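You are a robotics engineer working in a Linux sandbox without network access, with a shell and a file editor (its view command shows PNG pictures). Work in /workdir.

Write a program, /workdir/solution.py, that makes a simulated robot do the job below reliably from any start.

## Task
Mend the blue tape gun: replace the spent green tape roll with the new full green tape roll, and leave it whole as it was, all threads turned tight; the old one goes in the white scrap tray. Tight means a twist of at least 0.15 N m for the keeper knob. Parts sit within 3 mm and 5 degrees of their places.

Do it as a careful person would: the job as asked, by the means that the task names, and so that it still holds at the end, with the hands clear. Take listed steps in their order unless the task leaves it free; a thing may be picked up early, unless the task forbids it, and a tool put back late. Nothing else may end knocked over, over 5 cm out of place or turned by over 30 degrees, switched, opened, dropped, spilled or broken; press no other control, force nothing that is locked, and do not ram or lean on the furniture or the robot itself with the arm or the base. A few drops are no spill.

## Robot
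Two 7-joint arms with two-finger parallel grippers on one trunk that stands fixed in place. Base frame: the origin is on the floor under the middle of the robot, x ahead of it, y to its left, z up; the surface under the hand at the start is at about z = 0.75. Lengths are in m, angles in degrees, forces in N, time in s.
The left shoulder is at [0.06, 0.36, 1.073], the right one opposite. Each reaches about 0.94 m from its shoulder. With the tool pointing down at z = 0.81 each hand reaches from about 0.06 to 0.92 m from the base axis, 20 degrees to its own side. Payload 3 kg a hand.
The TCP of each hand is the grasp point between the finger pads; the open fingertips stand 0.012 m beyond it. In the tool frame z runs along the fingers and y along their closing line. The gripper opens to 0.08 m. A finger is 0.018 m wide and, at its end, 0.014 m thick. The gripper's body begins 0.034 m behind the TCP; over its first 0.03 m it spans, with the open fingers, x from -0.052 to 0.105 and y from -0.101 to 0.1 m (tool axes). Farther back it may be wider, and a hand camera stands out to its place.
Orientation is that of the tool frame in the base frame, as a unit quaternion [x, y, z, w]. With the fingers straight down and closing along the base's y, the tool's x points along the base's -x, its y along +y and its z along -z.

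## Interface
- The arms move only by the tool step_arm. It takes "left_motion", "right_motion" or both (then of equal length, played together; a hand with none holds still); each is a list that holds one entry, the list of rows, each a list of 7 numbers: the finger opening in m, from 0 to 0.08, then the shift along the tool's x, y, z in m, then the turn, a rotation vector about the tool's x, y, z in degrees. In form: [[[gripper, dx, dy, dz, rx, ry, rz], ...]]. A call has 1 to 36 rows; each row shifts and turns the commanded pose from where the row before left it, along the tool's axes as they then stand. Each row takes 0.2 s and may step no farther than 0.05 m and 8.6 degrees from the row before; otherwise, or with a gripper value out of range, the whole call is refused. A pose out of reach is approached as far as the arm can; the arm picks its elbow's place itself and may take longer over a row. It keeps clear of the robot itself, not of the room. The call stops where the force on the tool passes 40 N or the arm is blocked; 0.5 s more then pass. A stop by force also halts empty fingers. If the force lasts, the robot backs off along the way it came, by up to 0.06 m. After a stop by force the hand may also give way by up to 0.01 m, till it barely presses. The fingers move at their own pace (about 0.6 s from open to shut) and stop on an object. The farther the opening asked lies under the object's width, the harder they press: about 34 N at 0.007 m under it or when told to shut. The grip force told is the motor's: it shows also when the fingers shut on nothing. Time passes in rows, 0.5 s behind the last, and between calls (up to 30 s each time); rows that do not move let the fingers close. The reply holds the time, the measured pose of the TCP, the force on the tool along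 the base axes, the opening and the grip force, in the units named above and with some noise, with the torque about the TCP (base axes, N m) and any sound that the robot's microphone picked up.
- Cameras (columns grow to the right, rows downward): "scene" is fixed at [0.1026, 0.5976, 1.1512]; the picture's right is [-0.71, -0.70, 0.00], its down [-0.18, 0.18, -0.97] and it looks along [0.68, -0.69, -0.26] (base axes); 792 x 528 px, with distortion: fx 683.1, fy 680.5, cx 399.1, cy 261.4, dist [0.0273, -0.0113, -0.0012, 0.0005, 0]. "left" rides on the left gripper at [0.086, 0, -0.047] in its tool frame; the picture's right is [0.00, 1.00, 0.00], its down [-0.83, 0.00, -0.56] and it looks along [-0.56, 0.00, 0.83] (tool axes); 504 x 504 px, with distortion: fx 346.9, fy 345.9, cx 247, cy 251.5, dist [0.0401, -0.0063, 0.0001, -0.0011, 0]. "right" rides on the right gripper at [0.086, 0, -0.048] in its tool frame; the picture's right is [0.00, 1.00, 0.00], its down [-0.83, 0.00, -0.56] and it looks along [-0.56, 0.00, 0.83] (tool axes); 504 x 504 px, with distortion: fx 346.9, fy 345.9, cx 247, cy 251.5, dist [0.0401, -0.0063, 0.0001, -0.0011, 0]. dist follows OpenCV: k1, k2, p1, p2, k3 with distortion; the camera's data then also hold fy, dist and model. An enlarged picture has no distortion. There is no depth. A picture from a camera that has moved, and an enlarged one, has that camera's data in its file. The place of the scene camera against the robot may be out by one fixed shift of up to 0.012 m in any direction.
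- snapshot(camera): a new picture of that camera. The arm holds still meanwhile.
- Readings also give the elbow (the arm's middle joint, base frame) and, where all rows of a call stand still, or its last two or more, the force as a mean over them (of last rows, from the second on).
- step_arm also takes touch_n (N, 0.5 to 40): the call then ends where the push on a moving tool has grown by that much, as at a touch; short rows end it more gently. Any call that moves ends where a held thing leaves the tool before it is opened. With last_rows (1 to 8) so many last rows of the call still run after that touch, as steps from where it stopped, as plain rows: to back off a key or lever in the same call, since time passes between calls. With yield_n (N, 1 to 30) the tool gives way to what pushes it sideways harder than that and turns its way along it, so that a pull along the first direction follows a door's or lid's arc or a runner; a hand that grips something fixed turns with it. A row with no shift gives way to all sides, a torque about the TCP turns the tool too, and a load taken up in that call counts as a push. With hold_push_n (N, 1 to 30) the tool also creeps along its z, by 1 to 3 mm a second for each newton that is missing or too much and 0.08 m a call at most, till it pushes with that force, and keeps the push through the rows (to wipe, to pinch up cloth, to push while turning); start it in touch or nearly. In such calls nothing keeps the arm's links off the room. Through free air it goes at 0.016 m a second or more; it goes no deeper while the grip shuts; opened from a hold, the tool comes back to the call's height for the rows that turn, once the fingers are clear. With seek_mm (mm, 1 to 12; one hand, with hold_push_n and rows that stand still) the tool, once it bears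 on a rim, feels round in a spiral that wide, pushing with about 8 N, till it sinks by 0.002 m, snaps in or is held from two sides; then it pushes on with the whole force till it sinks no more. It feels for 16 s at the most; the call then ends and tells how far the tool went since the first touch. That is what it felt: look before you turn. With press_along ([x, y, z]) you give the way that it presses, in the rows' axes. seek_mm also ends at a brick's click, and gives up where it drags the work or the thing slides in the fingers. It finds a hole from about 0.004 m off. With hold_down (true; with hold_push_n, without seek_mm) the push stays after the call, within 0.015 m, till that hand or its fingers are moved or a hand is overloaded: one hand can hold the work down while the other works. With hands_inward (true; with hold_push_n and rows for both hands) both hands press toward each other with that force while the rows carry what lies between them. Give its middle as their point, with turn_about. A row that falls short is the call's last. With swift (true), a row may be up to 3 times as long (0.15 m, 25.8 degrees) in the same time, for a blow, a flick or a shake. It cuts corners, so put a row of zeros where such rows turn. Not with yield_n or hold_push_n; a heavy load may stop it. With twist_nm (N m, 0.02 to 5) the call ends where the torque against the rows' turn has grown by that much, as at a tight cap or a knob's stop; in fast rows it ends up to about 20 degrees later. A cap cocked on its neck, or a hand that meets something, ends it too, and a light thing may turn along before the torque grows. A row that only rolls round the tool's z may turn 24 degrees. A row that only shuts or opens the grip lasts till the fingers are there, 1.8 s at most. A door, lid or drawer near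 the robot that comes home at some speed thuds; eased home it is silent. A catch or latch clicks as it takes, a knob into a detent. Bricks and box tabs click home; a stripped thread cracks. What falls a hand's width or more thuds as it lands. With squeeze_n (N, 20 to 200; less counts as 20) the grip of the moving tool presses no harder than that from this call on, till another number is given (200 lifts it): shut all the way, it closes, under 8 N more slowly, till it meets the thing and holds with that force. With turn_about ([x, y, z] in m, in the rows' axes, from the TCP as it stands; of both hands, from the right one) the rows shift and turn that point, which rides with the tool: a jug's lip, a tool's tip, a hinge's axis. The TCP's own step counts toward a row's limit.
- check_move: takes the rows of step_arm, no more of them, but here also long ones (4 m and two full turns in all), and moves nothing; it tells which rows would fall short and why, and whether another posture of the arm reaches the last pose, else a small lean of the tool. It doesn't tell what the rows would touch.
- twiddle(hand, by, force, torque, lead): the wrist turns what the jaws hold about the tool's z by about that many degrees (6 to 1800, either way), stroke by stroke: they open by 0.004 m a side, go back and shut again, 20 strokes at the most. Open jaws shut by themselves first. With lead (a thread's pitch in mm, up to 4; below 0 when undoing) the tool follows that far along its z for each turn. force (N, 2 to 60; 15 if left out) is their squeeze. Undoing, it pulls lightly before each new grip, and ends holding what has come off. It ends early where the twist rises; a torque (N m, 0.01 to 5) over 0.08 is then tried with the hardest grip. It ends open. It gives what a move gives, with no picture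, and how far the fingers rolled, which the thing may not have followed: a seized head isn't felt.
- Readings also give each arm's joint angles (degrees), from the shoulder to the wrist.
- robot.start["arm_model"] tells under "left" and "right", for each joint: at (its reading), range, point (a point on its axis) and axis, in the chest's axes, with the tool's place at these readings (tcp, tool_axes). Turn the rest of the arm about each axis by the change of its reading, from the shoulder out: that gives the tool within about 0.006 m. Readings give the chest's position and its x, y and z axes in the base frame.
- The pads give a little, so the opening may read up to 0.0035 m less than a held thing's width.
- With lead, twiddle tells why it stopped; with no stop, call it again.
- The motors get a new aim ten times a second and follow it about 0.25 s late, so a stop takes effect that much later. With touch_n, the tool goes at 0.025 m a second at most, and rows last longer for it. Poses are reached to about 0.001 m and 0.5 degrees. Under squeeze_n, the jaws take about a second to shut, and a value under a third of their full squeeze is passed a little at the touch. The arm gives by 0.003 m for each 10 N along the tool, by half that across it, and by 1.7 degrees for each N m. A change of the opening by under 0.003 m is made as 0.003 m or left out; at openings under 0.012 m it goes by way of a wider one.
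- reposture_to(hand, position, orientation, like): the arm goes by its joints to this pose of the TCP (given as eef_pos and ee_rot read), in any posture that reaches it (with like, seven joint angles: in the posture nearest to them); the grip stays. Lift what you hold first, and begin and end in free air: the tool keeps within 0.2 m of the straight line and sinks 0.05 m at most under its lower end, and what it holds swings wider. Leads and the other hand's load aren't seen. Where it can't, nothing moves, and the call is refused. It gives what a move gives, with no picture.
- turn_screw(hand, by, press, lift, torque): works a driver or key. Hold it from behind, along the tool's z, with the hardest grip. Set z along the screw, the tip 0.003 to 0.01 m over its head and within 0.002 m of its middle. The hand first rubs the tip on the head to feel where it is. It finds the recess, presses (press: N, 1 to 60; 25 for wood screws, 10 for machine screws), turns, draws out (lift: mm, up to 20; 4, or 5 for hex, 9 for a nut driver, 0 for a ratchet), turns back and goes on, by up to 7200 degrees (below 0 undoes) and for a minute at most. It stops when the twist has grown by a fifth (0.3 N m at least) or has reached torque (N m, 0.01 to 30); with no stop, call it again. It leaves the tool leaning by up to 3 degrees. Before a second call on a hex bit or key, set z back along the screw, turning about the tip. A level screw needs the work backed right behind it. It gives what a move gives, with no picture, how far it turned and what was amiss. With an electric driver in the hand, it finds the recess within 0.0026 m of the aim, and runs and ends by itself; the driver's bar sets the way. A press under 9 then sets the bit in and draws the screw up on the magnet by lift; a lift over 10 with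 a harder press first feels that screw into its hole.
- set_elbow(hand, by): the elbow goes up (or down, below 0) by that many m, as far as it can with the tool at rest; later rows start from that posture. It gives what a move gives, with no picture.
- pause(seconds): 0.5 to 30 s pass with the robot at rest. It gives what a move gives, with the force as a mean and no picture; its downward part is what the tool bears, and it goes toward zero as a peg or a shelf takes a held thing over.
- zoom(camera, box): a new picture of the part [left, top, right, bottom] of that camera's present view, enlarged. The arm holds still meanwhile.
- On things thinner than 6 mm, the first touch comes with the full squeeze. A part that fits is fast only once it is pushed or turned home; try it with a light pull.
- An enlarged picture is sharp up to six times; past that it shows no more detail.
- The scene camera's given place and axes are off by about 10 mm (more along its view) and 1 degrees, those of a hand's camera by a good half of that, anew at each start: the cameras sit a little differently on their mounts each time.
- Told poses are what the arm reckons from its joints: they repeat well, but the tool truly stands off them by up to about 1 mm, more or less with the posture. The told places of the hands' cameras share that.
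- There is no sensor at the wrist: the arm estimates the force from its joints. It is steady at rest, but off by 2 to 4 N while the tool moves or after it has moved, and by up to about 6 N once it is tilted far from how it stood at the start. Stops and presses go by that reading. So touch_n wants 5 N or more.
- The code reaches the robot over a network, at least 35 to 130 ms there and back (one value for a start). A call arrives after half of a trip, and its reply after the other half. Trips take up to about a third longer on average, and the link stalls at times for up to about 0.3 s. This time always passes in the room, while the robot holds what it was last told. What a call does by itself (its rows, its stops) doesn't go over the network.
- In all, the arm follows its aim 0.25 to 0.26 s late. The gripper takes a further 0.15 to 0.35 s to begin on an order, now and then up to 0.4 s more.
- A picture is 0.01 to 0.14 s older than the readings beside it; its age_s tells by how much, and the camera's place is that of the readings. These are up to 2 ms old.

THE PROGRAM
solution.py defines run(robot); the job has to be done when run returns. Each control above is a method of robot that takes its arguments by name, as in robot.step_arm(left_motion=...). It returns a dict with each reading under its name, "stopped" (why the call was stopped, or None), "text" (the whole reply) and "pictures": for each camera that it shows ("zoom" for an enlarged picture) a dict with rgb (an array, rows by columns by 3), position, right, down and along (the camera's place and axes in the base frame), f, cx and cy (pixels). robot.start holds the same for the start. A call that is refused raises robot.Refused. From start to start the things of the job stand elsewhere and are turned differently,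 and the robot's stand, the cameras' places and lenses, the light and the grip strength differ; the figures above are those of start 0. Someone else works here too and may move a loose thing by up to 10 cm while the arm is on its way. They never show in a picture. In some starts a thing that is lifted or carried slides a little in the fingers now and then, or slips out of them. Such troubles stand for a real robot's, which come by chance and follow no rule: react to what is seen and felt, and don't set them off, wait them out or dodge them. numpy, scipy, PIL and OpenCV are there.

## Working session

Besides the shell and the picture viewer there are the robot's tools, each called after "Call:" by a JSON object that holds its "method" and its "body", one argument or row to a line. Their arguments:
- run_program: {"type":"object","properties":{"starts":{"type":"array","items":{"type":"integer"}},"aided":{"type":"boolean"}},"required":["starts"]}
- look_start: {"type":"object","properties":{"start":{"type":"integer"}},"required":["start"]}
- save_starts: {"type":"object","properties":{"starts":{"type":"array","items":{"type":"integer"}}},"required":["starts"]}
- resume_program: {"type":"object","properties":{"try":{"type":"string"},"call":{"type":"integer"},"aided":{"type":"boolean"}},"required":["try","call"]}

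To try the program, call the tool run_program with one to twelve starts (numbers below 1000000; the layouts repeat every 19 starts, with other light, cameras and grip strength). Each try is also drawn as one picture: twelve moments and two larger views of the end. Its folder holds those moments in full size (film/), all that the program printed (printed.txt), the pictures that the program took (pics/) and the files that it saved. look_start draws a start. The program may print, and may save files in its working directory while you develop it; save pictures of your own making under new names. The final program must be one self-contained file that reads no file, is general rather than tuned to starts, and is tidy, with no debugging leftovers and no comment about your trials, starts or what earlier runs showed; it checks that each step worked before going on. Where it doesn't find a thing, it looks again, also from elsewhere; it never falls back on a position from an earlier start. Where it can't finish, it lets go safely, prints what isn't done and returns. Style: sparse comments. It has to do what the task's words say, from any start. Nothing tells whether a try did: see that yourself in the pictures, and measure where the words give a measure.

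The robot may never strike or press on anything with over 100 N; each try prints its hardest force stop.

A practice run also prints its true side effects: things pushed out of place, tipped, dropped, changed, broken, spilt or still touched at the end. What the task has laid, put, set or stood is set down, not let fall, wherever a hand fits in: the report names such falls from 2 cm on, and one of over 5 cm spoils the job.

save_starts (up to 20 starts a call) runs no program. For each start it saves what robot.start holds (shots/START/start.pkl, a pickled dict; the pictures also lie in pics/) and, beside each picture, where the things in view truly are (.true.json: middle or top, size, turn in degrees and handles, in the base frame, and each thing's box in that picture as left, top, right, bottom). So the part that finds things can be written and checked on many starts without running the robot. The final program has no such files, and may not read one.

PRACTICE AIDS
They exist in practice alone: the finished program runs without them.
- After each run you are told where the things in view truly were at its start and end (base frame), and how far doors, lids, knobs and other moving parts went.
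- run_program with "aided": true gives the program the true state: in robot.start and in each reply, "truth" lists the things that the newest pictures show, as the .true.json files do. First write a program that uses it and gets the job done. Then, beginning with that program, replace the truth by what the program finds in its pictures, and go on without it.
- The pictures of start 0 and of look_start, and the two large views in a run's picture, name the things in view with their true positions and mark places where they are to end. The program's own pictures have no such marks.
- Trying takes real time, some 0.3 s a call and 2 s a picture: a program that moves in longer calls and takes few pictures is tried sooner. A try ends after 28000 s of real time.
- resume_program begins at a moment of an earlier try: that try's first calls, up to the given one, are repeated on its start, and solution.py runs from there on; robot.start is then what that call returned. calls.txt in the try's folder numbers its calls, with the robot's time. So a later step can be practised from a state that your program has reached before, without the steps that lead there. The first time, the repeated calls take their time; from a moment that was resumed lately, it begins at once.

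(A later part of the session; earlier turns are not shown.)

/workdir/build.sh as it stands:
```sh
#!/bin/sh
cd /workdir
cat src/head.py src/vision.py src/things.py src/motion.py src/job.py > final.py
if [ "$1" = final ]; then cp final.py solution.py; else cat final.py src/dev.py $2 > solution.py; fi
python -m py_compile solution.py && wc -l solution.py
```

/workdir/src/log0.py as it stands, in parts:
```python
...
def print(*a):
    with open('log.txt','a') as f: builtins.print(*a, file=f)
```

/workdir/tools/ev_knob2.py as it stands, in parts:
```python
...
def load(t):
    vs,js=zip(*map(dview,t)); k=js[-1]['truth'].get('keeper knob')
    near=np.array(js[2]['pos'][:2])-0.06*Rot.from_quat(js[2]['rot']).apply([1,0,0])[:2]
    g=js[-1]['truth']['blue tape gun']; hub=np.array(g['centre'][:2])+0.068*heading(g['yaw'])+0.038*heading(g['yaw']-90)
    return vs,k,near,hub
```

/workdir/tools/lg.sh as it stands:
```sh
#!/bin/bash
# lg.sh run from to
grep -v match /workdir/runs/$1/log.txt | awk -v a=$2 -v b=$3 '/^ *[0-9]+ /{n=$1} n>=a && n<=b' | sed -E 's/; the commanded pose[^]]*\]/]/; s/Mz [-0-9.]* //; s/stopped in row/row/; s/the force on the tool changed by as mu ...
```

```bash
cd /workdir && tools/lg.sh 049_start142 33 60 330 | sed -E 's/ J[-0-9,]+//; s/ F\[[^]]*\]0//; s/ W\[.*//; s/\[[a-z_\/]*\/([a-z_]+)\]/[\1]/' | cut -c1-170
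```

```text
 33 look right [sight_hub] B[.8 -.118 .792]0@-95 K[.756 -.183 .83]0@-29 S[.756 -.183 .787]0
 circle chroma [ 0.7572 -0.1829 0.8217] share 0.89 slant 0.0
 34 r step t=301.9 [ 0.757 -0.1823 0.862 ] F [ 1.3 -0.9 1.5] gap 0.048 0.1 [grip_knob]
 35 r step t=303.5 [ 0.7569 -0.1825 0.8371] F [0.4 0.5 1.2] gap 0.048 0.0 {'touch_n': 6} [grip_knob]
 36 r step t=305.1 [ 0.7568 -0.1825 0.8371] F [-0.2 0.1 1.4] gap 0.0293 29.2 [rests_on_thread]
 37 r step t=306.2 [ 0.7572 -0.1824 0.8371] F [-0.8 -0.6 0.2] gap 0.0293 29.1 {'twist_nm': 0.2} ['row 3 (right hand): the torque grew by the amount asked] [rests_on_threa
 38 r step t=307.4 [ 0.7572 -0.1824 0.8371] F [-1.1 0. 0.4] gap 0.0293 28.8 [unscrew]
 39 r step t=308.8 [ 0.757 -0.1829 0.8784] F [-0.1 -1.1 -0.7] gap 0.0 22.3 ['row 5 (right hand): the held thing left the tool] [unscrew]
 40 r step t=310.4 [ 0.757 -0.1828 0.8781] F [ 0. -0.7 -0.8] gap 0.046 0.1 [let_go]
 41 r step t=311.2 [ 0.7569 -0.183 0.8851] F [-0.5 -0.7 -0.1] gap 0.046 0.2 [let_go]
 42 r step t=312.5 [ 0.757 -0.183 0.8772] F [ 0.3 -1.1 0.9] gap 0.0488 0.0 [pick]
 43 look right [pick] B[.799 -.122 .792]0@-94 K[.756 -.186 .83]0@-30 S[.757 -.186 .787]0
 circle chroma [ 0.8537 -0.2068 0.7685] share 0.15 slant 0.0
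 circle chroma [ 0.8784 -0.1952 0.7381] share 0.17 slant 10.1
 circle chroma [ 0.8513 -0.2136 0.7954] share 0.25 slant 50.4
 circle chroma [ 0.8687 -0.195 0.7469] share 0.18 slant 8.9
 circle chroma [ 0.8576 -0.2087 0.7696] share 0.17 slant 26.6
 circle chroma [ 0.8598 -0.2087 0.764 ] share 0.19 slant 10.6
 circle chroma [ 0.8793 -0.1976 0.7363] share 0.18 slant 5.0
 44 l step t=315.0 [ 0.8149 -0.0083 0.7885] F [0.3 1.1 1.4] gap 0.0801 0.1 [release_gun]
 45 l step t=316.8 [ 0.8147 -0.0082 0.8843] F [-1.1 0.7 0.5] gap 0.0801 0.0 [release_gun]
 46 l step t=320.8 [0.4783 0.3795 1.0488] F [0. 0.3 2. ] gap 0.0801 0.0 [release_gun]
 47 r step t=321.6 [ 0.7568 -0.183 0.8846] F [ 0.2 -0.6 0.1] gap 0.0488 0.0 [recover_knob]
 48 r step t=327.2 [ 0.7628 -0.1233 0.9493] F [ 0.2 -0.4 0.4] gap 0.0799 0.0 [recover_knob]
 49 look right [recover_knob] B[.799 -.122 .792]0@-94 K[.756 -.186 .83]0@-30 S[.757 -.186 .787]0
 50 r step t=329.9 [ 0.7114 -0.1438 0.9494] F [0.7 0.3 0.5] gap 0.0799 0.0 [recover_knob]
 51 look right [recover_knob] B[.799 -.122 .792]0@-94 K[.756 -.186 .83]0@-30 S[.757 -.186 .787]0
 52 r step t=332.6 [ 0.6987 -0.1979 0.9492] F [ 0.4 0.9 -0.7] gap 0.0799 0.1 [recover_knob]
 53 look right [recover_knob] B[.799 -.122 .792]0@-94 K[.756 -.186 .83]0@-30 S[.757 -.186 .787]0
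 54 r step t=335.3 [ 0.7352 -0.2389 0.9493] F [-0.1 0.4 1.1] gap 0.0799 0.0 [recover_knob]
 55 look right [recover_knob] B[.799 -.122 .792]0@-94 K[.756 -.186 .83]0@-30 S[.757 -.186 .787]0
 56 r step t=338.0 [ 0.7908 -0.2329 0.9494] F [ 0.9 -1. 1.1] gap 0.0799 0.2 [recover_knob]
 57 look right [recover_knob] B[.799 -.122 .792]0@-94 K[.756 -.186 .83]0@-30 S[.757 -.186 .787]0
 58 r step t=340.7 [ 0.8174 -0.1837 0.9496] F [0.9 0.8 1. ] gap 0.0799 0.1 [recover_knob]
 59 look right [recover_knob] B[.799 -.122 .792]0@-94 K[.756 -.186 .83]0@-30 S[.757 -.186 .787]0
 fallen True False [ 0.7567 -0.1859 0.8214] slant 0 way 0
 60 r step t=345.0 [ 0.7566 -0.1825 0.8847] F [ 0.5 -0.3 0.5] gap 0.048 0.0 [sight_hub]
```

```bash
cd /workdir && tools/lg.sh 049_start142 74 90 330 | grep -v circle | sed -E 's/ J[-0-9,]+//; s/ F\[[^]]*\]0//; s/ W\[.*//; s/\[[a-z_\/]*\/([a-z_]+)\]/[\1]/' | cut -c1-170; grep -h "left the tool" runs/0[2-4]*/log.txt | sed -E 's/ F \[[^]]*\] Mz [-0-9.]*//; s/ J[-0-9,]+//; s/; the commanded[^]]*\]//; s/stopped in//; s/\((right|left) hand\): the held thing left the tool//' | cut -c1-170 | tail -32
```

```text
 74 look right [sight_hub] B[.8 -.122 .792]0@-95 K[.756 -.186 .83]0@-31 S[.757 -.186 .787]0
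 75 r step t=369.4 [ 0.7578 -0.1857 0.8622] F [ 0.1 -0.2 0. ] gap 0.048 0.1 [grip_knob]
 76 r step t=371.0 [ 0.7578 -0.1857 0.8366] F [0.3 0.6 0.9] gap 0.048 0.0 {'touch_n': 6} [grip_knob]
 77 r step t=372.6 [ 0.7575 -0.1858 0.8367] F [-0.9 0.1 0.7] gap 0.0293 29.1 [rests_on_thread]
 78 r step t=373.7 [ 0.758 -0.186 0.8367] F [0. 0.7 0.1] gap 0.0293 29.0 {'twist_nm': 0.2} ['row 3 (right hand): the torque grew by the amount asked] [rests_on_thread]
 79 r step t=374.9 [ 0.7579 -0.186 0.8367] F [-0.1 1.1 0.3] gap 0.0293 29.0 [unscrew]
 80 r step t=376.7 [ 0.7574 -0.1861 0.8852] F [ 0.5 -0.2 0.3] gap 0.0293 28.9 [unscrew]
 81 r step t=379.2 [ 0.5512 -0.207 0.885 ] F [ 0.7 -0.4 -0.3] gap 0.0293 29.6 [carry]
 82 r step t=381.2 [ 0.5512 -0.2069 0.7978] F [-0.3 -0.1 0.6] gap 0.0293 29.5 [set_down]
 83 r step t=383.4 [ 0.551 -0.2061 0.7681] F [-1.2 -0.1 1.1] gap 0.0293 28.6 {'touch_n': 5} ["row 6 (right hand): touch] [set_down]
 84 r step t=385.0 [ 0.551 -0.2061 0.768 ] F [-1. 0.1 0.2] gap 0.0453 0.0 [let_go]
 85 r step t=386.8 [ 0.5508 -0.2069 0.885 ] F [-0.1 0.1 0.4] gap 0.0453 0.0 [let_go]
 86 r step t=388.1 [ 0.5507 -0.2067 0.8771] F [0.6 0.3 0.4] gap 0.0484 0.0 [pick]
 87 look right [pick] B[.8 -.124 .792]0@-95 K[.55 -.207 .76]0@-30 S[.757 -.188 .788]0
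 88 r step t=389.4 [ 0.5511 -0.207 0.8078] F [-1.4 -0.7 -0.1] gap 0.0484 0.2 [pick]
 89 look right [pick] B[.8 -.124 .792]0@-95 K[.55 -.207 .76]0@-30 S[.757 -.188 .788]0
 90 r step t=390.3 [ 0.5509 -0.2075 0.8073] F [-1.1 -0.6 -0.3] gap 0.0484 0.0 [pick]
186 r step t=603.5 [ 0.4137 -0.0575  0.8837] gap 0.0 24.9  [' row 14  [stand_up/put_aside/carry]
220 r step t=658.9 [ 0.6644 -0.2277  0.8584] gap 0.0215 0.0 {'touch_n': 12} [' row 5  [stand_up/tip_over]
280 r step t=763.3 [ 0.4523 -0.1087  0.9501] gap 0.0 22.0  ['heard: thud', ' row 13  [stand_up/tip_over]
196 r step t=615.0 [ 0.6919 -0.0868  0.8656] gap 0.048 0.0  [' row 1  [refit_knob/tighten/sight/sight_hub]
202 r step t=464.1 [ 0.3769 -0.1832  0.8215] gap 0.0 24.9  [' row 4  [refit_knob/put_aside/set_down]
 48 r step t=242.3 [ 0.5746 -0.2091  0.8847] gap 0.0034 0.0  ['heard: thud', ' row 18  [remove_knob/put_aside/carry]
 61 r step t=258.6 [ 0.5554 -0.2103  0.798 ] gap 0.0 18.7  [' row 7  [remove_knob/put_aside/set_down]
106 l step t=333.1 [0.784  0.1893 0.8835] gap 0.0 24.4  [' row 8  [mount_full_roll/stand_up/pick]
130 l step t=366.3 [0.805  0.2464 0.8555] gap 0.0 23.6  [' row 6  [mount_full_roll/stand_up/pick]
110 l step t=360.4 [0.6941 0.2362 0.8863] gap 0.0 29.9  ['heard: thud', ' row 8  [mount_full_roll/stand_up/pick]
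 46 r step t=233.9 [ 0.6148 -0.2051  0.8849] gap 0.0 14.4  [' row 6  [remove_knob/unscrew]
  1 r step t=233.9 [ 0.6148 -0.2052  0.8851] gap 0.0 14.8  [' row 6  []
 40 r step t=311.0 [ 0.3992 -0.2458  0.8278] gap 0.0 0.1  [' row 5  [park_knob/pick_knob/pick]
182 r step t=587.7 [ 0.6923 -0.0889  0.8298] gap 0.0285 29.2 {'twist_nm': 0.27} [' row 14  [refit_knob/tighten/snug]
123 r step t=356.8 [ 0.3573 -0.0271  0.8507] gap 0.0 15.5  [' row 5  [mount_full_roll/pick]
 46 r step t=238.8 [ 0.7556 -0.1836  0.884 ] gap 0.0073 0.2  [' row 6  [remove_knob/unscrew]
 39 r step t=308.8 [ 0.757  -0.1829  0.8784] gap 0.0 22.3  [' row 5  [park_knob/pick_knob/recover_knob/unscrew]
```

```bash
cd /workdir && ./build.sh final && awk 'length>120{print FILENAME": "FNR": "length}' solution.py; python -m pyflakes solution.py 2>&1 | head; grep -n "#" solution.py | cut -c1-140 | head -60; grep -n -E "open\(|_log|truth|print" solution.py; cp solution.py tools/final_v3.py
```

```text
1233 solution.py
python3.13: No module named pyflakes
36:# ---------------------------------------------------------------- pictures
121:# ---------------------------------------------------------------- shapes seen from above
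169:# ---------------------------------------------------------------- round edges
268:# ---------------------------------------------------------------- round things in any pose
314:# ---------------------------------------------------------------- the things of the job
316:WIDTH = 0.048                   # of a roll
317:FLANGE_Z = TABLE + 0.013        # the gun lies on its side, hub upward
319:DISC_Z = TABLE + 0.064          # top of the knob's disc when tight
320:THREAD = 0.0076                 # how far the knob travels on its thread
321:STUD_TIP = 0.0055               # how much higher it rests when its bore misses the stud
322:BOSS = 0.0184                   # how far its grip stands over the disc
323:PITCH = 1.25                    # mm
324:HANDLE = (0.0445, 0.178)        # where to hold the gun, in its own axes from the hub
325:TALL = [(0, 0), (0.08, -0.02), (0.1, 0.03), (0.03, 0.085), (0.07, 0.085)]   # its high parts, likewise
335:    height: float               # of that face over what the part stands on
336:    arm_out: float              # the grip's distance from the axis
337:    grip_up: float              # the grip's height over that face
338:    thick: float                # between the pads
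342:    share: float = 0.35         # of its rims that must show
496:# ---------------------------------------------------------------- arms
500:REACH = 0.775                   # from the shoulder, with the tool straight down
501:CLEAR_Z = TABLE + 0.135         # from here up a hand and its load pass over everything
519:        self.load, self.offset = None, np.zeros(3)      # the part held, and its place in the tool's axes
690:# ---------------------------------------------------------------- the job
692:TIGHT = 0.27                    # N m
693:SQUEEZE = 28                    # N; the pads slip on the knob before its thread is harmed
696:# Views for calibration: shift along the tool's y, height over the knob, turn against the gun.
705:        self.seen = {}          # where parts were last seen or put
709:    # ---- getting about and finding things
796:    # ---- steadying the gun
806:            # The wrist leans away from the hub to leave room for the right hand.
825:    # ---- picking up and putting down
933:    # ---- the knob
1015:        # A first touch beside the bore finds the stud's tip, however far the knob has slid in the fingers.
1028:        arm.move(yaw=arm.yaw + 25)      # frees the thread, should it have caught
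1082:    # ---- the rolls
1231:        print(f"Stopped: {trouble}. Not done: {'; '.join(name for name, _ in steps)}.")
```

Call:
{"method": "run_program", "body": {
  "starts": [144,145,146,147,148,149,150,151,152,153,154,155]
}}

```text
start 144: the program ran to its end; ended at 632 s after 211 calls; force stops 0; side effects: none; picture: runs/050_start144/film.png
truly, at the start (base frame, m): blue tape gun middle [0.747, -0.094, 0.792], turned -91.0 degrees; full green tape roll middle [0.827, 0.178, 0.774], turned -16.0 degrees; keeper knob middle [0.708, -0.161, 0.822], turned -91.0 degrees; spent green tape roll middle [0.708, -0.161, 0.787], turned -91.0 degrees; white scrap tray top [0.726, -0.384, 0.754], turned -89.0 degrees; ball of used tape middle [0.602, 0.235, 0.762], turned -90.0 degrees; ball of used tape middle [0.682, 0.175, 0.762], turned -40.0 degrees; empty tape core middle [0.638, 0.34, 0.774], turned -50.0 degrees; ball of used tape middle [0.628, 0.085, 0.762], turned 10.0 degrees; marker pen middle [0.615, -0.03, 0.759], turned -86.0 degrees; white scrap tray middle [0.726, -0.384, 0.767], turned -89.0 degrees
truly, at the end (base frame, m): blue tape gun middle [0.827, -0.099, 0.792], turned -96.0 degrees; full green tape roll middle [0.783, -0.162, 0.787], turned -54.0 degrees; keeper knob middle [0.782, -0.162, 0.822], turned -174.0 degrees; spent green tape roll middle [0.729, -0.385, 0.778], turned -88.0 degrees; white scrap tray top [0.726, -0.384, 0.754], turned -89.0 degrees; empty tape core middle [0.638, 0.34, 0.774], turned -50.0 degrees; ball of used tape middle [0.602, 0.235, 0.762], turned -90.0 degrees; half used brown tape roll middle [0.647, 0.595, 0.774], turned -90.0 degrees; ball of used tape middle [0.682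, 0.175, 0.762], turned -40.0 degrees; white scrap tray middle [0.726, -0.384, 0.767], turned -89.0 degrees; ball of used tape middle [0.628, 0.085, 0.762], turned 10.0 degrees
truly, parts that move: tape turns from 0 (shut) to 75 (open) degrees: 0 at the start, 0 to 0 on the way, 0 at the end; tape turns from 0 (shut) to 75 (open) degrees: 0 at the start, 0 to 0 on the way, 0 at the end; tape turns from 0 (shut) to 75 (open) degrees: 0 at the start, 0 to 0 on the way, 0 at the end; tape turns from 0 (shut) to 75 (open) degrees: 0 at the start, 0 to 0 on the way, 0 at the end; tape turns from 0 (shut) to 75 (open) degrees: 0 at the start, 0 to 0 on the way, 0 at the end; tape turns from 0 (shut) to 75 (open) degrees: 0 at the start, 0 to 0 on the way, 0 at the end; tape gun brake nut turns from 0 (shut) to 180 (open) degrees: 0 at the start, 0 to 0 on the way, 0 at the end; tape turns from 0 (shut) to 75 (open) degrees: 0 at the start, 0 to 0 on the way, 0 at the end

start 145: the program ran to its end; ended at 613 s after 195 calls; force stops 0; side effects: none; picture: runs/050_start145/film.png
truly, at the start (base frame, m): blue tape gun middle [0.744, 0.001, 0.792], turned -89.0 degrees; full green tape roll middle [0.848, 0.288, 0.774], turned 18.0 degrees; keeper knob middle [0.707, -0.067, 0.822], turned -89.0 degrees; spent green tape roll middle [0.707, -0.067, 0.787], turned -89.0 degrees; white scrap tray top [0.643, -0.31, 0.754], turned -86.0 degrees; white scrap tray middle [0.643, -0.31, 0.767], turned -86.0 degrees; ball of used tape middle [0.628, 0.185, 0.762], turned 10.0 degrees; ball of used tape middle [0.602, 0.335, 0.762], turned -90.0 degrees; ball of used tape middle [0.682, 0.275, 0.762], turned -40.0 degrees; empty tape core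 middle [0.638, 0.44, 0.774], turned -50.0 degrees; marker pen middle [0.615, 0.07, 0.759], turned -86.0 degrees; tape middle [0.943, -0.226, 0.774], turned to 0.0 degrees (shut 0.0, open 75.0); tape middle [0.944, -0.213, 0.774], turned to 0.0 degrees (shut 0.0, open 75.0); tape middle [0.949, -0.202, 0.774], turned to 0.0 degrees (shut 0.0, open 75.0); tape middle [0.97, -0.265, 0.774], turned to 0.0 degrees (shut 0.0, open 75.0)
truly, at the end (base frame, m): blue tape gun middle [0.739, -0.007, 0.792], turned -91.0 degrees; full green tape roll middle [0.7, -0.075, 0.787], turned -27.0 degrees; keeper knob middle [0.7, -0.074, 0.822], turned -160.0 degrees; spent green tape roll middle [0.65, -0.311, 0.778], turned -91.0 degrees; white scrap tray top [0.643, -0.31, 0.754], turned -86.0 degrees; ball of used tape middle [0.602, 0.335, 0.762], turned -90.0 degrees; empty tape core middle [0.638, 0.44, 0.774], turned -50.0 degrees; ball of used tape middle [0.682, 0.275, 0.762], turned -40.0 degrees; ball of used tape middle [0.628, 0.185, 0.762], turned 10.0 degrees; white scrap tray middle [0.643, -0.31, 0.767], turned -86.0 degrees; marker pen middle [0.615, 0.07, 0.759], turned -86.0 degrees
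truly, parts that move: tape turns from 0 (shut) to 75 (open) degrees: 0 at the start, 0 to 0 on the way, 0 at the end; tape turns from 0 (shut) to 75 (open) degrees: 0 at the start, 0 to 0 on the way, 0 at the end; tape turns from 0 (shut) to 75 (open) degrees: 0 at the start, 0 to 0 on the way, 0 at the end; tape turns from 0 (shut) to 75 (open) degrees: 0 at the start, 0 to 0 on the way, 0 at the end; tape turns from 0 (shut) to 75 (open) degrees: 0 at the start, 0 to 0 on the way, 0 at the end; tape turns from 0 (shut) to 75 (open) degrees: 0 at the start, 0 to 0 on the way, 0 at the end; tape turns from 0 (shut) to 75 (open) degrees: 0 at the start, 0 to 0 on the way, 0 at the end; tape turns from 0 (shut) to 75 (open) degrees: 0 at the start, 0 to 0 on the way, 0 at the end

start 146: the program ran to its end; ended at 618 s after 199 calls; force stops 0; side effects: none; picture: runs/050_start146/film.png
truly, at the start (base frame, m): blue tape gun middle [0.639, -0.021, 0.792], turned -95.0 degrees; full green tape roll middle [0.715, 0.317, 0.774], turned 58.0 degrees; keeper knob middle [0.595, -0.086, 0.822], turned -95.0 degrees; spent green tape roll middle [0.595, -0.086, 0.787], turned -95.0 degrees; white scrap tray top [0.535, -0.281, 0.754], turned -65.0 degrees; white scrap tray middle [0.535, -0.281, 0.767], turned -65.0 degrees; ball of used tape middle [0.528, 0.185, 0.762], turned 10.0 degrees; ball of used tape middle [0.582, 0.275, 0.762], turned -40.0 degrees; ball of used tape middle [0.502, 0.335, 0.762], turned -90.0 degrees; marker pen middle [0.515, 0.07, 0.759], turned -86.0 degrees; empty tape core middle [0.538, 0.44, 0.774], turned -50.0 degrees; tape middle [0.843, -0.226, 0.774], turned to 0.0 degrees (shut 0.0, open 75.0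); tape middle [0.844, -0.213, 0.774], turned to 0.0 degrees (shut 0.0, open 75.0); tape middle [0.845, -0.238, 0.774], turned to 0.0 degrees (shut 0.0, open 75.0); tape middle [0.849, -0.201, 0.774], turned to 0.0 degrees (shut 0.0, open 75.0); tape middle [0.851, -0.249, 0.774], turned to 0.0 degrees (shut 0.0, open 75.0)
truly, at the end (base frame, m): blue tape gun middle [0.636, -0.031, 0.792], turned -97.0 degrees; full green tape roll middle [0.59, -0.093, 0.787], turned 3.0 degrees; keeper knob middle [0.59, -0.094, 0.822], turned -123.0 degrees; spent green tape roll middle [0.542, -0.286, 0.778], turned -98.0 degrees; empty tape core middle [0.538, 0.44, 0.774], turned -50.0 degrees; ball of used tape middle [0.502, 0.335, 0.762], turned -90.0 degrees; ball of used tape middle [0.582, 0.275, 0.762], turned -40.0 degrees; ball of used tape middle [0.528, 0.185, 0.762], turned 10.0 degrees; white scrap tray middle [0.536, -0.281, 0.767], turned -65.0 degrees; half used brown tape roll middle [0.547, 0.695, 0.774], turned -90.0 degrees; marker pen middle [0.515, 0.07, 0.759], turned -86.0 degrees
truly, parts that move: tape turns from 0 (shut) to 75 (open) degrees: 0 at the start, 0 to 0 on the way, 0 at the end; tape turns from 0 (shut) to 75 (open) degrees: 0 at the start, 0 to 0 on the way, 0 at the end; tape turns from 0 (shut) to 75 (open) degrees: 0 at the start, 0 to 0 on the way, 0 at the end; tape turns from 0 (shut) to 75 (open) degrees: 0 at the start, 0 to 0 on the way, 0 at the end; tape turns from 0 (shut) to 75 (open) degrees: 0 at the start, 0 to 0 on the way, 0 at the end; tape turns from 0 (shut) to 75 (open) degrees: 0 at the start, 0 to 0 on the way, 0 at the end; tape turns from 0 (shut) to 75 (open) degrees: 0 at the start, 0 to 0 on the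 way, 0 at the end; tape turns from 0 (shut) to 75 (open) degrees: 0 at the start, 0 to 0 on the way, 0 at the end

start 147: the program ran to its end; ended at 640 s after 214 calls; force stops 0; side effects: none; picture: runs/050_start147/film.png
truly, at the start (base frame, m): blue tape gun middle [0.658, -0.141, 0.792], turned -90.0 degrees; full green tape roll middle [0.738, 0.229, 0.774], turned 136.0 degrees; keeper knob middle [0.619, -0.209, 0.822], turned -90.0 degrees; spent green tape roll middle [0.619, -0.209, 0.787], turned -90.0 degrees; white scrap tray top [0.568, -0.386, 0.754], turned -100.0 degrees; white scrap tray middle [0.568, -0.386, 0.767], turned -100.0 degrees; ball of used tape middle [0.528, 0.085, 0.762], turned 10.0 degrees; marker pen middle [0.515, -0.03, 0.759], turned -86.0 degrees; ball of used tape middle [0.502, 0.235, 0.762], turned -90.0 degrees; ball of used tape middle [0.582, 0.175, 0.762], turned -40.0 degrees; empty tape core middle [0.538, 0.34, 0.774], turned -50.0 degrees; tape middle [0.845, -0.338, 0.774], turned to 0.0 degrees (shut 0.0, open 75.0); tape middle [0.851, -0.349, 0.774], turned to 0.0 degrees (shut 0.0, open 75.0); tape middle [0.849, -0.301, 0.774], turned to 0.0 degrees (shut 0.0, open 75.0); tape middle [0.859, -0.359, 0.774], turned to 0.0 degrees (shut 0.0, open 75.0)
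truly, at the end (base frame, m): blue tape gun middle [0.652, -0.152, 0.792], turned -93.0 degrees; full green tape roll middle [0.611, -0.217, 0.787], turned 100.0 degrees; keeper knob middle [0.611, -0.217, 0.822], turned -159.0 degrees; spent green tape roll middle [0.574, -0.383, 0.778], turned -91.0 degrees; white scrap tray top [0.568, -0.386, 0.754], turned -100.0 degrees; empty tape core middle [0.538, 0.34, 0.774], turned -50.0 degrees; ball of used tape middle [0.502, 0.235, 0.762], turned -90.0 degrees; white scrap tray middle [0.568, -0.386, 0.767], turned -100.0 degrees; half used brown tape roll middle [0.547, 0.595, 0.774], turned -90.0 degrees; ball of used tape middle [0.582, 0.175, 0.762], turned -40.0 degrees; ball of used tape middle [0.528, 0.085, 0.762], turned 10.0 degrees
truly, parts that move: tape turns from 0 (shut) to 75 (open) degrees: 0 at the start, 0 to 0 on the way, 0 at the end; tape turns from 0 (shut) to 75 (open) degrees: 0 at the start, 0 to 0 on the way, 0 at the end; tape turns from 0 (shut) to 75 (open) degrees: 0 at the start, 0 to 0 on the way, 0 at the end; tape turns from 0 (shut) to 75 (open) degrees: 0 at the start, 0 to 0 on the way, 0 at the end; tape turns from 0 (shut) to 75 (open) degrees: 0 at the start, 0 to 0 on the way, 0 at the end; tape turns from 0 (shut) to 75 (open) degrees: 0 at the start, 0 to 0 on the way, 0 at the end; tape turns from 0 (shut) to 75 (open) degrees: 0 at the start, 0 to 0 on the way, 0 at the end; tape turns from 0 (shut) to 75 (open) degrees: 0 at the start, 0 to 0 on the way, 0 at the end

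start 148: the program ran to its end; ended at 609 s after 191 calls; force stops 0; side effects: none; picture: runs/050_start148/film.png
truly, at the start (base frame, m): blue tape gun middle [0.664, -0.059, 0.792], turned -90.0 degrees; full green tape roll middle [0.726, 0.179, 0.774], turned -84.0 degrees; keeper knob middle [0.626, -0.126, 0.822], turned -90.0 degrees; spent green tape roll middle [0.626, -0.126, 0.787], turned -90.0 degrees; white scrap tray top [0.529, -0.327, 0.754], turned -120.0 degrees; ball of used tape middle [0.582, 0.225, 0.762], turned -40.0 degrees; white scrap tray middle [0.529, -0.327, 0.767], turned -120.0 degrees; ball of used tape middle [0.528, 0.135, 0.762], turned 10.0 degrees; empty tape core middle [0.538, 0.39, 0.774], turned -50.0 degrees; tape middle [0.844, -0.263, 0.774], turned to 0.0 degrees (shut 0.0, open 75.0); tape middle [0.845, -0.288, 0.774], turned to 0.0 degrees (shut 0.0, open 75.0); tape middle [0.849, -0.251, 0.774], turned to 0.0 degrees (shut 0.0, open 75.0); marker pen middle [0.515, 0.02, 0.759], turned -86.0 degrees; tape middle [0.857, -0.242, 0.774], turned to 0.0 degrees (shut 0.0, open 75.0); tape middle [0.859, -0.309, 0.774], turned to 0.0 degrees (shut 0.0, open 75.0); tape middle [0.867, -0.234, 0.774], turned to 0.0 degrees (shut 0.0, open 75.0)
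truly, at the end (base frame, m): blue tape gun middle [0.654, -0.069, 0.792], turned -94.0 degrees; full green tape roll middle [0.612, -0.133, 0.787], turned -127.0 degrees; keeper knob middle [0.612, -0.134, 0.822], turned -145.0 degrees; spent green tape roll middle [0.537, -0.328, 0.778], turned -91.0 degrees; white scrap tray top [0.529, -0.327, 0.754], turned -120.0 degrees; white scrap tray middle [0.529, -0.327, 0.767], turned -120.0 degrees; ball of used tape middle [0.582, 0.225, 0.762], turned -40.0 degrees; ball of used tape middle [0.528, 0.135, 0.762], turned 10.0 degrees
truly, parts that move: tape turns from 0 (shut) to 75 (open) degrees: 0 at the start, 0 to 0 on the way, 0 at the end; tape turns from 0 (shut) to 75 (open) degrees: 0 at the start, 0 to 0 on the way, 0 at the end; tape turns from 0 (shut) to 75 (open) degrees: 0 at the start, 0 to 0 on the way, 0 at the end; tape turns from 0 (shut) to 75 (open) degrees: 0 at the start, 0 to 0 on the way, 0 at the end; tape turns from 0 (shut) to 75 (open) degrees: 0 at the start, 0 to 0 on the way, 0 at the end; tape turns from 0 (shut) to 75 (open) degrees: 0 at the start, 0 to 0 on the way, 0 at the end; tape turns from 0 (shut) to 75 (open) degrees: 0 at the start, 0 to 0 on the way, 0 at the end; tape turns from 0 (shut) to 75 (open) degrees: 0 at the start, 0 to 0 on the way, 0 at the end

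start 149: the program ran to its end; ended at 683 s after 218 calls; force stops 0; side effects: none; picture: runs/050_start149/film.png
truly, at the start (base frame, m): blue tape gun middle [0.651, -0.186, 0.792], turned -85.0 degrees; full green tape roll middle [0.774, 0.111, 0.774], turned -158.0 degrees; keeper knob middle [0.62, -0.257, 0.822], turned -85.0 degrees; spent green tape roll middle [0.62, -0.257, 0.787], turned -85.0 degrees; white scrap tray top [0.542, -0.458, 0.754], turned -73.0 degrees; ball of used tape middle [0.528, 0.035, 0.762], turned 10.0 degrees; marker pen middle [0.515, -0.08, 0.759], turned -86.0 degrees; ball of used tape middle [0.582, 0.125, 0.762], turned -40.0 degrees; white scrap tray middle [0.542, -0.458, 0.767], turned -73.0 degrees; ball of used tape middle [0.502, 0.185, 0.762], turned -90.0 degrees; empty tape core middle [0.538, 0.29, 0.774], turned -50.0 degrees; tape gun middle [0.881, -0.121, 0.78], turned -48.0 degrees; tape middle [0.865, -0.208, 0.781], turned to 0.0 degrees (shut 0.0, open 75.0)
truly, at the end (base frame, m): blue tape gun middle [0.642, -0.194, 0.792], turned -88.0 degrees; full green tape roll middle [0.607, -0.263, 0.787], turned 175.0 degrees; keeper knob middle [0.607, -0.263, 0.822], turned -177.0 degrees; spent green tape roll middle [0.55, -0.458, 0.778], turned -85.0 degrees; white scrap tray top [0.542, -0.458, 0.754], turned -73.0 degrees; empty tape core middle [0.538, 0.29, 0.774], turned -50.0 degrees; white scrap tray middle [0.542, -0.458, 0.767], turned -73.0 degrees; half used brown tape roll middle [0.547, 0.545, 0.774], turned -90.0 degrees; ball of used tape middle [0.502, 0.185, 0.762], turned -90.0 degrees; ball of used tape middle [0.582, 0.125, 0.762], turned -40.0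 degrees
truly, parts that move: tape turns from 0 (shut) to 75 (open) degrees: 0 at the start, 0 to 0 on the way, 0 at the end; tape turns from 0 (shut) to 75 (open) degrees: 0 at the start, 0 to 0 on the way, 0 at the end; tape turns from 0 (shut) to 75 (open) degrees: 0 at the start, 0 to 0 on the way, 0 at the end; tape turns from 0 (shut) to 75 (open) degrees: 0 at the start, 0 to 0 on the way, 0 at the end; tape turns from 0 (shut) to 75 (open) degrees: 0 at the start, 0 to 0 on the way, 0 at the end; tape turns from 0 (shut) to 75 (open) degrees: 0 at the start, 0 to 0 on the way, 0 at the end; tape turns from 0 (shut) to 75 (open) degrees: 0 at the start, 0 to 0 on the way, 0 at the end; tape turns from 0 (shut) to 75 (open) degrees: 0 at the start, 0 to 0 on the way, 0 at the end

start 150: the program ran to its end; ended at 620 s after 205 calls; force stops 0; side effects: none; picture: runs/050_start150/film.png
truly, at the start (base frame, m): blue tape gun middle [0.638, 0.0, 0.792], turned -94.0 degrees; full green tape roll middle [0.768, 0.278, 0.774], turned -52.0 degrees; keeper knob middle [0.595, -0.065, 0.822], turned -94.0 degrees; spent green tape roll middle [0.595, -0.065, 0.787], turned -94.0 degrees; white scrap tray top [0.626, -0.272, 0.754], turned -94.0 degrees; white scrap tray middle [0.626, -0.272, 0.767], turned -94.0 degrees; ball of used tape middle [0.582, 0.275, 0.762], turned -40.0 degrees; ball of used tape middle [0.528, 0.185, 0.762], turned 10.0 degrees; ball of used tape middle [0.502, 0.335, 0.762], turned -90.0 degrees; marker pen middle [0.515, 0.07, 0.759], turned -86.0 degrees; empty tape core middle [0.538, 0.44, 0.774], turned -50.0 degrees; tape middle [0.843, -0.226, 0.774], turned to 0.0 degrees (shut 0.0,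 open 75.0); tape middle [0.849, -0.202, 0.774], turned to 0.0 degrees (shut 0.0, open 75.0); tape middle [0.867, -0.184, 0.774], turned to 0.0 degrees (shut 0.0, open 75.0)
truly, at the end (base frame, m): blue tape gun middle [0.633, -0.01, 0.792], turned -97.0 degrees; full green tape roll middle [0.587, -0.072, 0.787], turned -109.0 degrees; keeper knob middle [0.588, -0.072, 0.822], turned -127.0 degrees; spent green tape roll middle [0.626, -0.274, 0.778], turned -98.0 degrees; empty tape core middle [0.538, 0.44, 0.774], turned -50.0 degrees; ball of used tape middle [0.502, 0.335, 0.762], turned -90.0 degrees; ball of used tape middle [0.582, 0.275, 0.762], turned -40.0 degrees; ball of used tape middle [0.528, 0.185, 0.762], turned 10.0 degrees; white scrap tray middle [0.626, -0.272, 0.767], turned -94.0 degrees; marker pen middle [0.515, 0.07, 0.759], turned -86.0 degrees
truly, parts that move: tape turns from 0 (shut) to 75 (open) degrees: 0 at the start, 0 to 0 on the way, 0 at the end; tape turns from 0 (shut) to 75 (open) degrees: 0 at the start, 0 to 0 on the way, 0 at the end; tape turns from 0 (shut) to 75 (open) degrees: 0 at the start, 0 to 0 on the way, 0 at the end; tape turns from 0 (shut) to 75 (open) degrees: 0 at the start, 0 to 0 on the way, 0 at the end; tape turns from 0 (shut) to 75 (open) degrees: 0 at the start, 0 to 0 on the way, 0 at the end; tape turns from 0 (shut) to 75 (open) degrees: 0 at the start, 0 to 0 on the way, 0 at the end; tape turns from 0 (shut) to 75 (open) degrees: 0 at the start, 0 to 0 on the way, 0 at the end; tape turns from 0 (shut) to 75 (open) degrees: 0 at the start, 0 to 0 on the way, 0 at the end

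start 151: the program ran to its end; ended at 1340 s after 453 calls; force stops 0; side effects: marker black was pushed out of place; picture: runs/050_start151/film.png
truly, at the start (base frame, m): blue tape gun middle [0.636, 0.003, 0.792], turned -87.0 degrees; full green tape roll middle [0.743, 0.407, 0.774], turned -65.0 degrees; keeper knob middle [0.601, -0.066, 0.822], turned -87.0 degrees; spent green tape roll middle [0.601, -0.066, 0.787], turned -87.0 degrees; white scrap tray top [0.528, -0.251, 0.754], turned -67.0 degrees; white scrap tray middle [0.528, -0.251, 0.767], turned -67.0 degrees; ball of used tape middle [0.528, 0.235, 0.762], turned 10.0 degrees; marker pen middle [0.515, 0.12, 0.759], turned -86.0 degrees; ball of used tape middle [0.582, 0.325, 0.762], turned -40.0 degrees; ball of used tape middle [0.502, 0.385, 0.762], turned -90.0 degrees; tape middle [0.843, -0.176, 0.774], turned to 0.0 degrees (shut 0.0, open 75.0); tape middle [0.844, -0.163, 0.774], turned to 0.0 degrees (shut 0.0, open 75.0); tape middle [0.849, -0.151, 0.774], turned to 0.0 degrees (shut 0.0, open 75.0); tape middle [0.857, -0.142, 0.774], turned to 0.0 degrees (shut 0.0, open 75.0); tape middle [0.87, -0.215, 0.774], turned to 0.0 degrees (shut 0.0, open 75.0); tape middle [0.867, -0.134, 0.774], turned to 0.0 degrees (shut 0.0, open 75.0)
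truly, at the end (base frame, m): blue tape gun middle [0.645, 0.005, 0.792], turned -80.0 degrees; full green tape roll middle [0.62, -0.068, 0.787], turned 44.0 degrees; keeper knob middle [0.619, -0.068, 0.822], turned -135.0 degrees; spent green tape roll middle [0.534, -0.252, 0.778], turned -87.0 degrees; ball of used tape middle [0.502, 0.385, 0.762], turned -90.0 degrees; empty tape core middle [0.538, 0.49, 0.774], turned -50.0 degrees; ball of used tape middle [0.582, 0.325, 0.762], turned -40.0 degrees; ball of used tape middle [0.528, 0.235, 0.762], turned 10.0 degrees; white scrap tray middle [0.528, -0.251, 0.767], turned -67.0 degrees; marker pen middle [0.499, 0.145, 0.758], turned -88.0 degrees
truly, parts that move: tape turns from 0 (shut) to 75 (open) degrees: 0 at the start, 0 to 0 on the way, 0 at the end; tape turns from 0 (shut) to 75 (open) degrees: 0 at the start, 0 to 0 on the way, 0 at the end; tape turns from 0 (shut) to 75 (open) degrees: 0 at the start, 0 to 0 on the way, 0 at the end; tape turns from 0 (shut) to 75 (open) degrees: 0 at the start, 0 to 0 on the way, 0 at the end; tape turns from 0 (shut) to 75 (open) degrees: 0 at the start, 0 to 0 on the way, 0 at the end; tape turns from 0 (shut) to 75 (open) degrees: 0 at the start, 0 to 0 on the way, 0 at the end; tape turns from 0 (shut) to 75 (open) degrees: 0 at the start, 0 to 0 on the way, 0 at the end; tape turns from 0 (shut) to 75 (open) degrees: 0 at the start, 0 to 0 on the way, 0 at the end

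start 152: the program ran to its end; ended at 634 s after 206 calls; force stops 0; side effects: none; picture: runs/050_start152/film.png
truly, at the start (base frame, m): blue tape gun middle [0.741, -0.011, 0.792], turned -91.0 degrees; full green tape roll middle [0.863, 0.311, 0.774], turned 111.0 degrees; keeper knob middle [0.702, -0.077, 0.822], turned -91.0 degrees; spent green tape roll middle [0.702, -0.077, 0.787], turned -91.0 degrees; white scrap tray top [0.659, -0.278, 0.754], turned -101.0 degrees; ball of used tape middle [0.628, 0.185, 0.762], turned 10.0 degrees; marker pen middle [0.615, 0.07, 0.759], turned -86.0 degrees; ball of used tape middle [0.602, 0.335, 0.762], turned -90.0 degrees; ball of used tape middle [0.682, 0.275, 0.762], turned -40.0 degrees; white scrap tray middle [0.659, -0.278, 0.767], turned -101.0 degrees; empty tape core middle [0.638, 0.44, 0.774], turned -50.0 degrees
truly, at the end (base frame, m): blue tape gun middle [0.725, -0.018, 0.792], turned -97.0 degrees; full green tape roll middle [0.68, -0.081, 0.787], turned 66.0 degrees; keeper knob middle [0.679, -0.08, 0.822], turned -167.0 degrees; spent green tape roll middle [0.665, -0.278, 0.778], turned -90.0 degrees; white scrap tray top [0.659, -0.278, 0.754], turned -101.0 degrees; ball of used tape middle [0.602, 0.335, 0.762], turned -90.0 degrees; empty tape core middle [0.638, 0.44, 0.774], turned -50.0 degrees; ball of used tape middle [0.682, 0.275, 0.762], turned -40.0 degrees; ball of used tape middle [0.628, 0.185, 0.762], turned 10.0 degrees; white scrap tray middle [0.659, -0.278, 0.767], turned -101.0 degrees; marker pen middle [0.615, 0.07, 0.759], turned -86.0 degrees
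truly, parts that move: tape turns from 0 (shut) to 75 (open) degrees: 0 at the start, 0 to 0 on the way, 0 at the end; tape turns from 0 (shut) to 75 (open) degrees: 0 at the start, 0 to 0 on the way, 0 at the end; tape turns from 0 (shut) to 75 (open) degrees: 0 at the start, 0 to 0 on the way, 0 at the end; tape turns from 0 (shut) to 75 (open) degrees: 0 at the start, 0 to 0 on the way, 0 at the end; tape turns from 0 (shut) to 75 (open) degrees: 0 at the start, 0 to 0 on the way, 0 at the end; tape gun brake nut turns from 0 (shut) to 180 (open) degrees: 0 at the start, 0 to 0 on the way, 0 at the end; tape turns from 0 (shut) to 75 (open) degrees: 0 at the start, 0 to 0 on the way, 0 at the end; tape turns from 0 (shut) to 75 (open) degrees: 0 at the start, 0 to 0 on the way, 0 at the end

start 153: the program ran to its end; ended at 736 s after 359 calls; force stops 0; side effects: none; picture: runs/050_start153/film.png
truly, at the start (base frame, m): blue tape gun middle [0.793, -0.078, 0.792], turned -84.0 degrees; full green tape roll middle [0.898, 0.238, 0.774], turned -100.0 degrees; keeper knob middle [0.762, -0.149, 0.822], turned -84.0 degrees; spent green tape roll middle [0.762, -0.149, 0.787], turned -84.0 degrees; white scrap tray top [0.714, -0.323, 0.754], turned -98.0 degrees; white scrap tray middle [0.714, -0.323, 0.767], turned -98.0 degrees; ball of used tape middle [0.652, 0.285, 0.762], turned -90.0 degrees; ball of used tape middle [0.678, 0.135, 0.762], turned 10.0 degrees; ball of used tape middle [0.732, 0.225, 0.762], turned -40.0 degrees; marker pen middle [0.665, 0.02, 0.759], turned -86.0 degrees; empty tape core middle [0.688, 0.39, 0.774], turned -50.0 degrees
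truly, at the end (base frame, m): blue tape gun middle [0.79, -0.079, 0.792], turned -85.0 degrees; full green tape roll middle [0.759, -0.149, 0.787], turned -116.0 degrees; keeper knob middle [0.759, -0.149, 0.83], turned 171.0 degrees; spent green tape roll middle [0.721, -0.325, 0.778], turned -84.0 degrees; white scrap tray top [0.714, -0.323, 0.754], turned -98.0 degrees; empty tape core middle [0.688, 0.39, 0.774], turned -50.0 degrees; ball of used tape middle [0.652, 0.285, 0.762], turned -90.0 degrees; ball of used tape middle [0.732, 0.225, 0.762], turned -40.0 degrees; ball of used tape middle [0.678, 0.135, 0.762], turned 10.0 degrees; white scrap tray middle [0.714, -0.323, 0.767], turned -98.0 degrees; half used brown tape roll middle [0.697, 0.645, 0.774], turned -90.0 degrees
truly, parts that move: tape turns from 0 (shut) to 75 (open) degrees: 0 at the start, 0 to 0 on the way, 0 at the end; tape turns from 0 (shut) to 75 (open) degrees: 0 at the start, 0 to 0 on the way, 0 at the end; tape turns from 0 (shut) to 75 (open) degrees: 0 at the start, 0 to 0 on the way, 0 at the end; tape gun brake nut turns from 0 (shut) to 180 (open) degrees: 0 at the start, 0 to 0 on the way, 0 at the end; tape gun hub turns from 0 (shut) to 360 (open) degrees: -0 at the start, -0 to -0 on the way, -0 at the end; tape turns from 0 (shut) to 75 (open) degrees: 0 at the start, 0 to 0 on the way, 0 at the end; tape turns from 0 (shut) to 75 (open) degrees: 0 at the start, 0 to 0 on the way, 0 at the end; tape turns from 0 (shut) to 75 (open) degrees: 0 at the start, 0 to 0 on the way, 0 at the end
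Stopped: the keeper knob can't be picked up. Not done: screw the keeper knob on tight.

start 154: the program ran to its end; ended at 642 s after 205 calls; force stops 0; side effects: none; picture: runs/050_start154/film.png
truly, at the start (base frame, m): blue tape gun middle [0.638, -0.027, 0.792], turned -89.0 degrees; full green tape roll middle [0.677, 0.27, 0.774], turned -85.0 degrees; keeper knob middle [0.601, -0.095, 0.822], turned -89.0 degrees; spent green tape roll middle [0.601, -0.095, 0.787], turned -89.0 degrees; white scrap tray top [0.555, -0.298, 0.754], turned -69.0 degrees; white scrap tray middle [0.555, -0.298, 0.767], turned -69.0 degrees; ball of used tape middle [0.528, 0.185, 0.762], turned 10.0 degrees; tape middle [0.845, -0.238, 0.774], turned to 0.0 degrees (shut 0.0, open 75.0); tape middle [0.843, -0.226, 0.774], turned to 0.0 degrees (shut 0.0, open 75.0); tape middle [0.851, -0.249, 0.774], turned to 0.0 degrees (shut 0.0, open 75.0); tape middle [0.844, -0.213, 0.774], turned to 0.0 degrees (shut 0.0, open 75.0); ball of used tape middle [0.582, 0.275, 0.762], turned -40.0 degrees; tape middle [0.859, -0.259, 0.774], turned to 0.0 degrees (shut 0.0, open 75.0); tape middle [0.849, -0.202, 0.774], turned to 0.0 degrees (shut 0.0, open 75.0); tape middle [0.87, -0.265, 0.774], turned to 0.0 degrees (shut 0.0, open 75.0); tape middle [0.857, -0.192, 0.774], turned to 0.0 degrees (shut 0.0, open 75.0)
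truly, at the end (base frame, m): blue tape gun middle [0.64, -0.036, 0.792], turned -89.0 degrees; full green tape roll middle [0.605, -0.104, 0.787], turned -133.0 degrees; keeper knob middle [0.604, -0.104, 0.822], turned -142.0 degrees; spent green tape roll middle [0.562, -0.298, 0.778], turned -90.0 degrees; empty tape core middle [0.538, 0.44, 0.774], turned -50.0 degrees; ball of used tape middle [0.502, 0.335, 0.762], turned -90.0 degrees; ball of used tape middle [0.582, 0.275, 0.762], turned -40.0 degrees; ball of used tape middle [0.528, 0.185, 0.762], turned 10.0 degrees; white scrap tray middle [0.555, -0.298, 0.767], turned -69.0 degrees; marker pen middle [0.515, 0.07, 0.759], turned -86.0 degrees
truly, parts that move: tape turns from 0 (shut) to 75 (open) degrees: 0 at the start, 0 to 0 on the way, 0 at the end; tape turns from 0 (shut) to 75 (open) degrees: 0 at the start, 0 to 0 on the way, 0 at the end; tape turns from 0 (shut) to 75 (open) degrees: 0 at the start, 0 to 0 on the way, 0 at the end; tape turns from 0 (shut) to 75 (open) degrees: 0 at the start, 0 to 0 on the way, 0 at the end; tape turns from 0 (shut) to 75 (open) degrees: 0 at the start, 0 to 0 on the way, 0 at the end; tape turns from 0 (shut) to 75 (open) degrees: 0 at the start, 0 to 0 on the way, 0 at the end; tape turns from 0 (shut) to 75 (open) degrees: 0 at the start, 0 to 0 on the way, 0 at the end; tape turns from 0 (shut) to 75 (open) degrees: 0 at the start, 0 to 0 on the way, 0 at the end

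start 155: the program ran to its end; ended at 631 s after 209 calls; force stops 0; side effects: none; picture: runs/050_start155/film.png
truly, at the start (base frame, m): blue tape gun middle [0.686, -0.08, 0.792], turned -91.0 degrees; full green tape roll middle [0.75, 0.282, 0.774], turned -75.0 degrees; keeper knob middle [0.647, -0.146, 0.822], turned -91.0 degrees; spent green tape roll middle [0.647, -0.146, 0.787], turned -91.0 degrees; white scrap tray top [0.622, -0.357, 0.754], turned -115.0 degrees; white scrap tray middle [0.622, -0.357, 0.767], turned -115.0 degrees; ball of used tape middle [0.578, 0.135, 0.762], turned 10.0 degrees; marker pen middle [0.565, 0.02, 0.759], turned -86.0 degrees; ball of used tape middle [0.632, 0.225, 0.762], turned -40.0 degrees; ball of used tape middle [0.552, 0.285, 0.762], turned -90.0 degrees; empty tape core middle [0.588, 0.39, 0.774], turned -50.0 degrees; tape middle [0.895, -0.288, 0.774], turned to 0.0 degrees (shut 0.0, open 75.0); tape middle [0.893, -0.276, 0.774], turned to 0.0 degrees (shut 0.0, open 75.0); tape middle [0.901, -0.299, 0.774], turned to 0.0 degrees (shut 0.0, open 75.0); tape middle [0.894, -0.263, 0.774], turned to 0.0 degrees (shut 0.0, open 75.0); tape middle [0.899, -0.251, 0.774], turned to 0.0 degrees (shut 0.0, open 75.0)
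truly, at the end (base frame, m): blue tape gun middle [0.682, -0.089, 0.792], turned -95.0 degrees; full green tape roll middle [0.638, -0.153, 0.787], turned -119.0 degrees; keeper knob middle [0.639, -0.153, 0.822], turned -145.0 degrees; spent green tape roll middle [0.627, -0.357, 0.778], turned -95.0 degrees; empty tape core middle [0.588, 0.39, 0.774], turned -50.0 degrees; ball of used tape middle [0.552, 0.285, 0.762], turned -90.0 degrees; ball of used tape middle [0.632, 0.225, 0.762], turned -40.0 degrees; white scrap tray middle [0.622, -0.357, 0.767], turned -115.0 degrees; ball of used tape middle [0.578, 0.135, 0.762], turned 10.0 degrees; half used brown tape roll middle [0.597, 0.645, 0.774], turned -90.0 degrees
truly, parts that move: tape turns from 0 (shut) to 75 (open) degrees: 0 at the start, 0 to 0 on the way, 0 at the end; tape turns from 0 (shut) to 75 (open) degrees: 0 at the start, 0 to 0 on the way, 0 at the end; tape turns from 0 (shut) to 75 (open) degrees: 0 at the start, 0 to 0 on the way, 0 at the end; tape turns from 0 (shut) to 75 (open) degrees: 0 at the start, 0 to 0 on the way, 0 at the end; tape turns from 0 (shut) to 75 (open) degrees: 0 at the start, 0 to 0 on the way, 0 at the end; tape turns from 0 (shut) to 75 (open) degrees: 0 at the start, 0 to 0 on the way, 0 at the end; tape turns from 0 (shut) to 75 (open) degrees: 0 at the start, 0 to 0 on the way, 0 at the end; tape gun brake nut turns from 0 (shut) to 180 (open) degrees: 0 at the start, 0 to 0 on the way, 0 at the end
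```

```bash
cd /workdir; python - <<'EOF'
import json,glob,numpy as np
for run in ('050_start153',):
    calls=[l.split() for l in open(f'runs/{run}/calls.txt')]
    print(' '.join(f"{c[0]}:{c[3][:4]}@{float(c[1]):.0f}" for c in calls if c[3]!='step_arm' and c[3]!='snapshot'))
    out=[]
    for f in sorted(glob.glob(f'runs/{run}/pics/*.json')):
        j=json.load(open(f)); n=int(f.split('/')[-1][:3])
        if n>145 and n<260: out.append(f"{n}{f.split('_')[-1][0]}({j['position'][0]:.2f},{j['position'][1]:.2f},{j['position'][2]:.2f})")
    print(' '.join(out))
EOF
sed -n 160,200p runs/050_start153/calls.txt | awk '{printf "%s:%s:%s ", $1,$2,substr($4,1,4)}'
```

```text
34:twid@119 39:twid@195 44:twid@240
147r(0.73,-0.24,0.93) 154r(0.77,-0.23,0.92) 158r(0.63,-0.11,1.05) 167r(0.77,-0.23,0.92) 172r(0.56,-0.30,0.93) 174r(0.56,-0.30,0.86) 180r(0.67,-0.26,0.93) 191r(0.77,-0.23,0.92) 197r(0.63,-0.11,1.05) 200r(0.77,-0.24,0.92) 203r(0.63,-0.12,1.05) 207r(0.77,-0.23,0.93) 210r(0.77,-0.00,1.00) 212r(0.65,-0.06,1.00) 214r(0.62,-0.19,1.00) 216r(0.71,-0.29,1.00) 218r(0.85,-0.27,1.00) 220r(0.90,-0.15,1.00) 224r(0.77,-0.23,0.92) 227r(0.63,-0.12,1.05) 230r(0.77,-0.24,0.93) 233r(0.77,-0.00,1.00) 235r(0.64,-0.06,1.00) 237r(0.62,-0.19,1.00) 239r(0.71,-0.29,1.00) 242r(0.85,-0.27,1.00) 244r(0.90,-0.15,1.00) 247r(0.77,-0.24,0.92) 250r(0.63,-0.12,1.05) 253r(0.77,-0.23,0.92) 256r(0.77,-0.00,1.00) 258r(0.65,-0.06,1.00)
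160:424.1:step 161:424.8:step 162:426.3:step 163:427.1:step 164:427.8:step 165:429.2:step 166:430.7:step 167:431.7:step 168:432.9:step 169:433.0:snap 170:434.6:step 171:436.4:step 172:440.0:step 173:440.7:step 174:444.3:step 175:444.3:snap 176:448.5:step 177:449.2:step 178:449.3:snap 179:450.2:step 180:453.8:step 181:453.8:snap 182:458.0:step 183:458.8:step 184:458.8:snap 185:460.1:step 186:465.9:step 187:465.9:snap 188:468.5:step 189:468.6:snap 190:471.2:step 191:471.2:snap 192:473.8:step 193:473.8:snap 194:476.4:step 195:476.5:snap 196:479.2:step 197:479.3:snap 198:483.2:step 199:483.9:step 200:484.0:snap 
```

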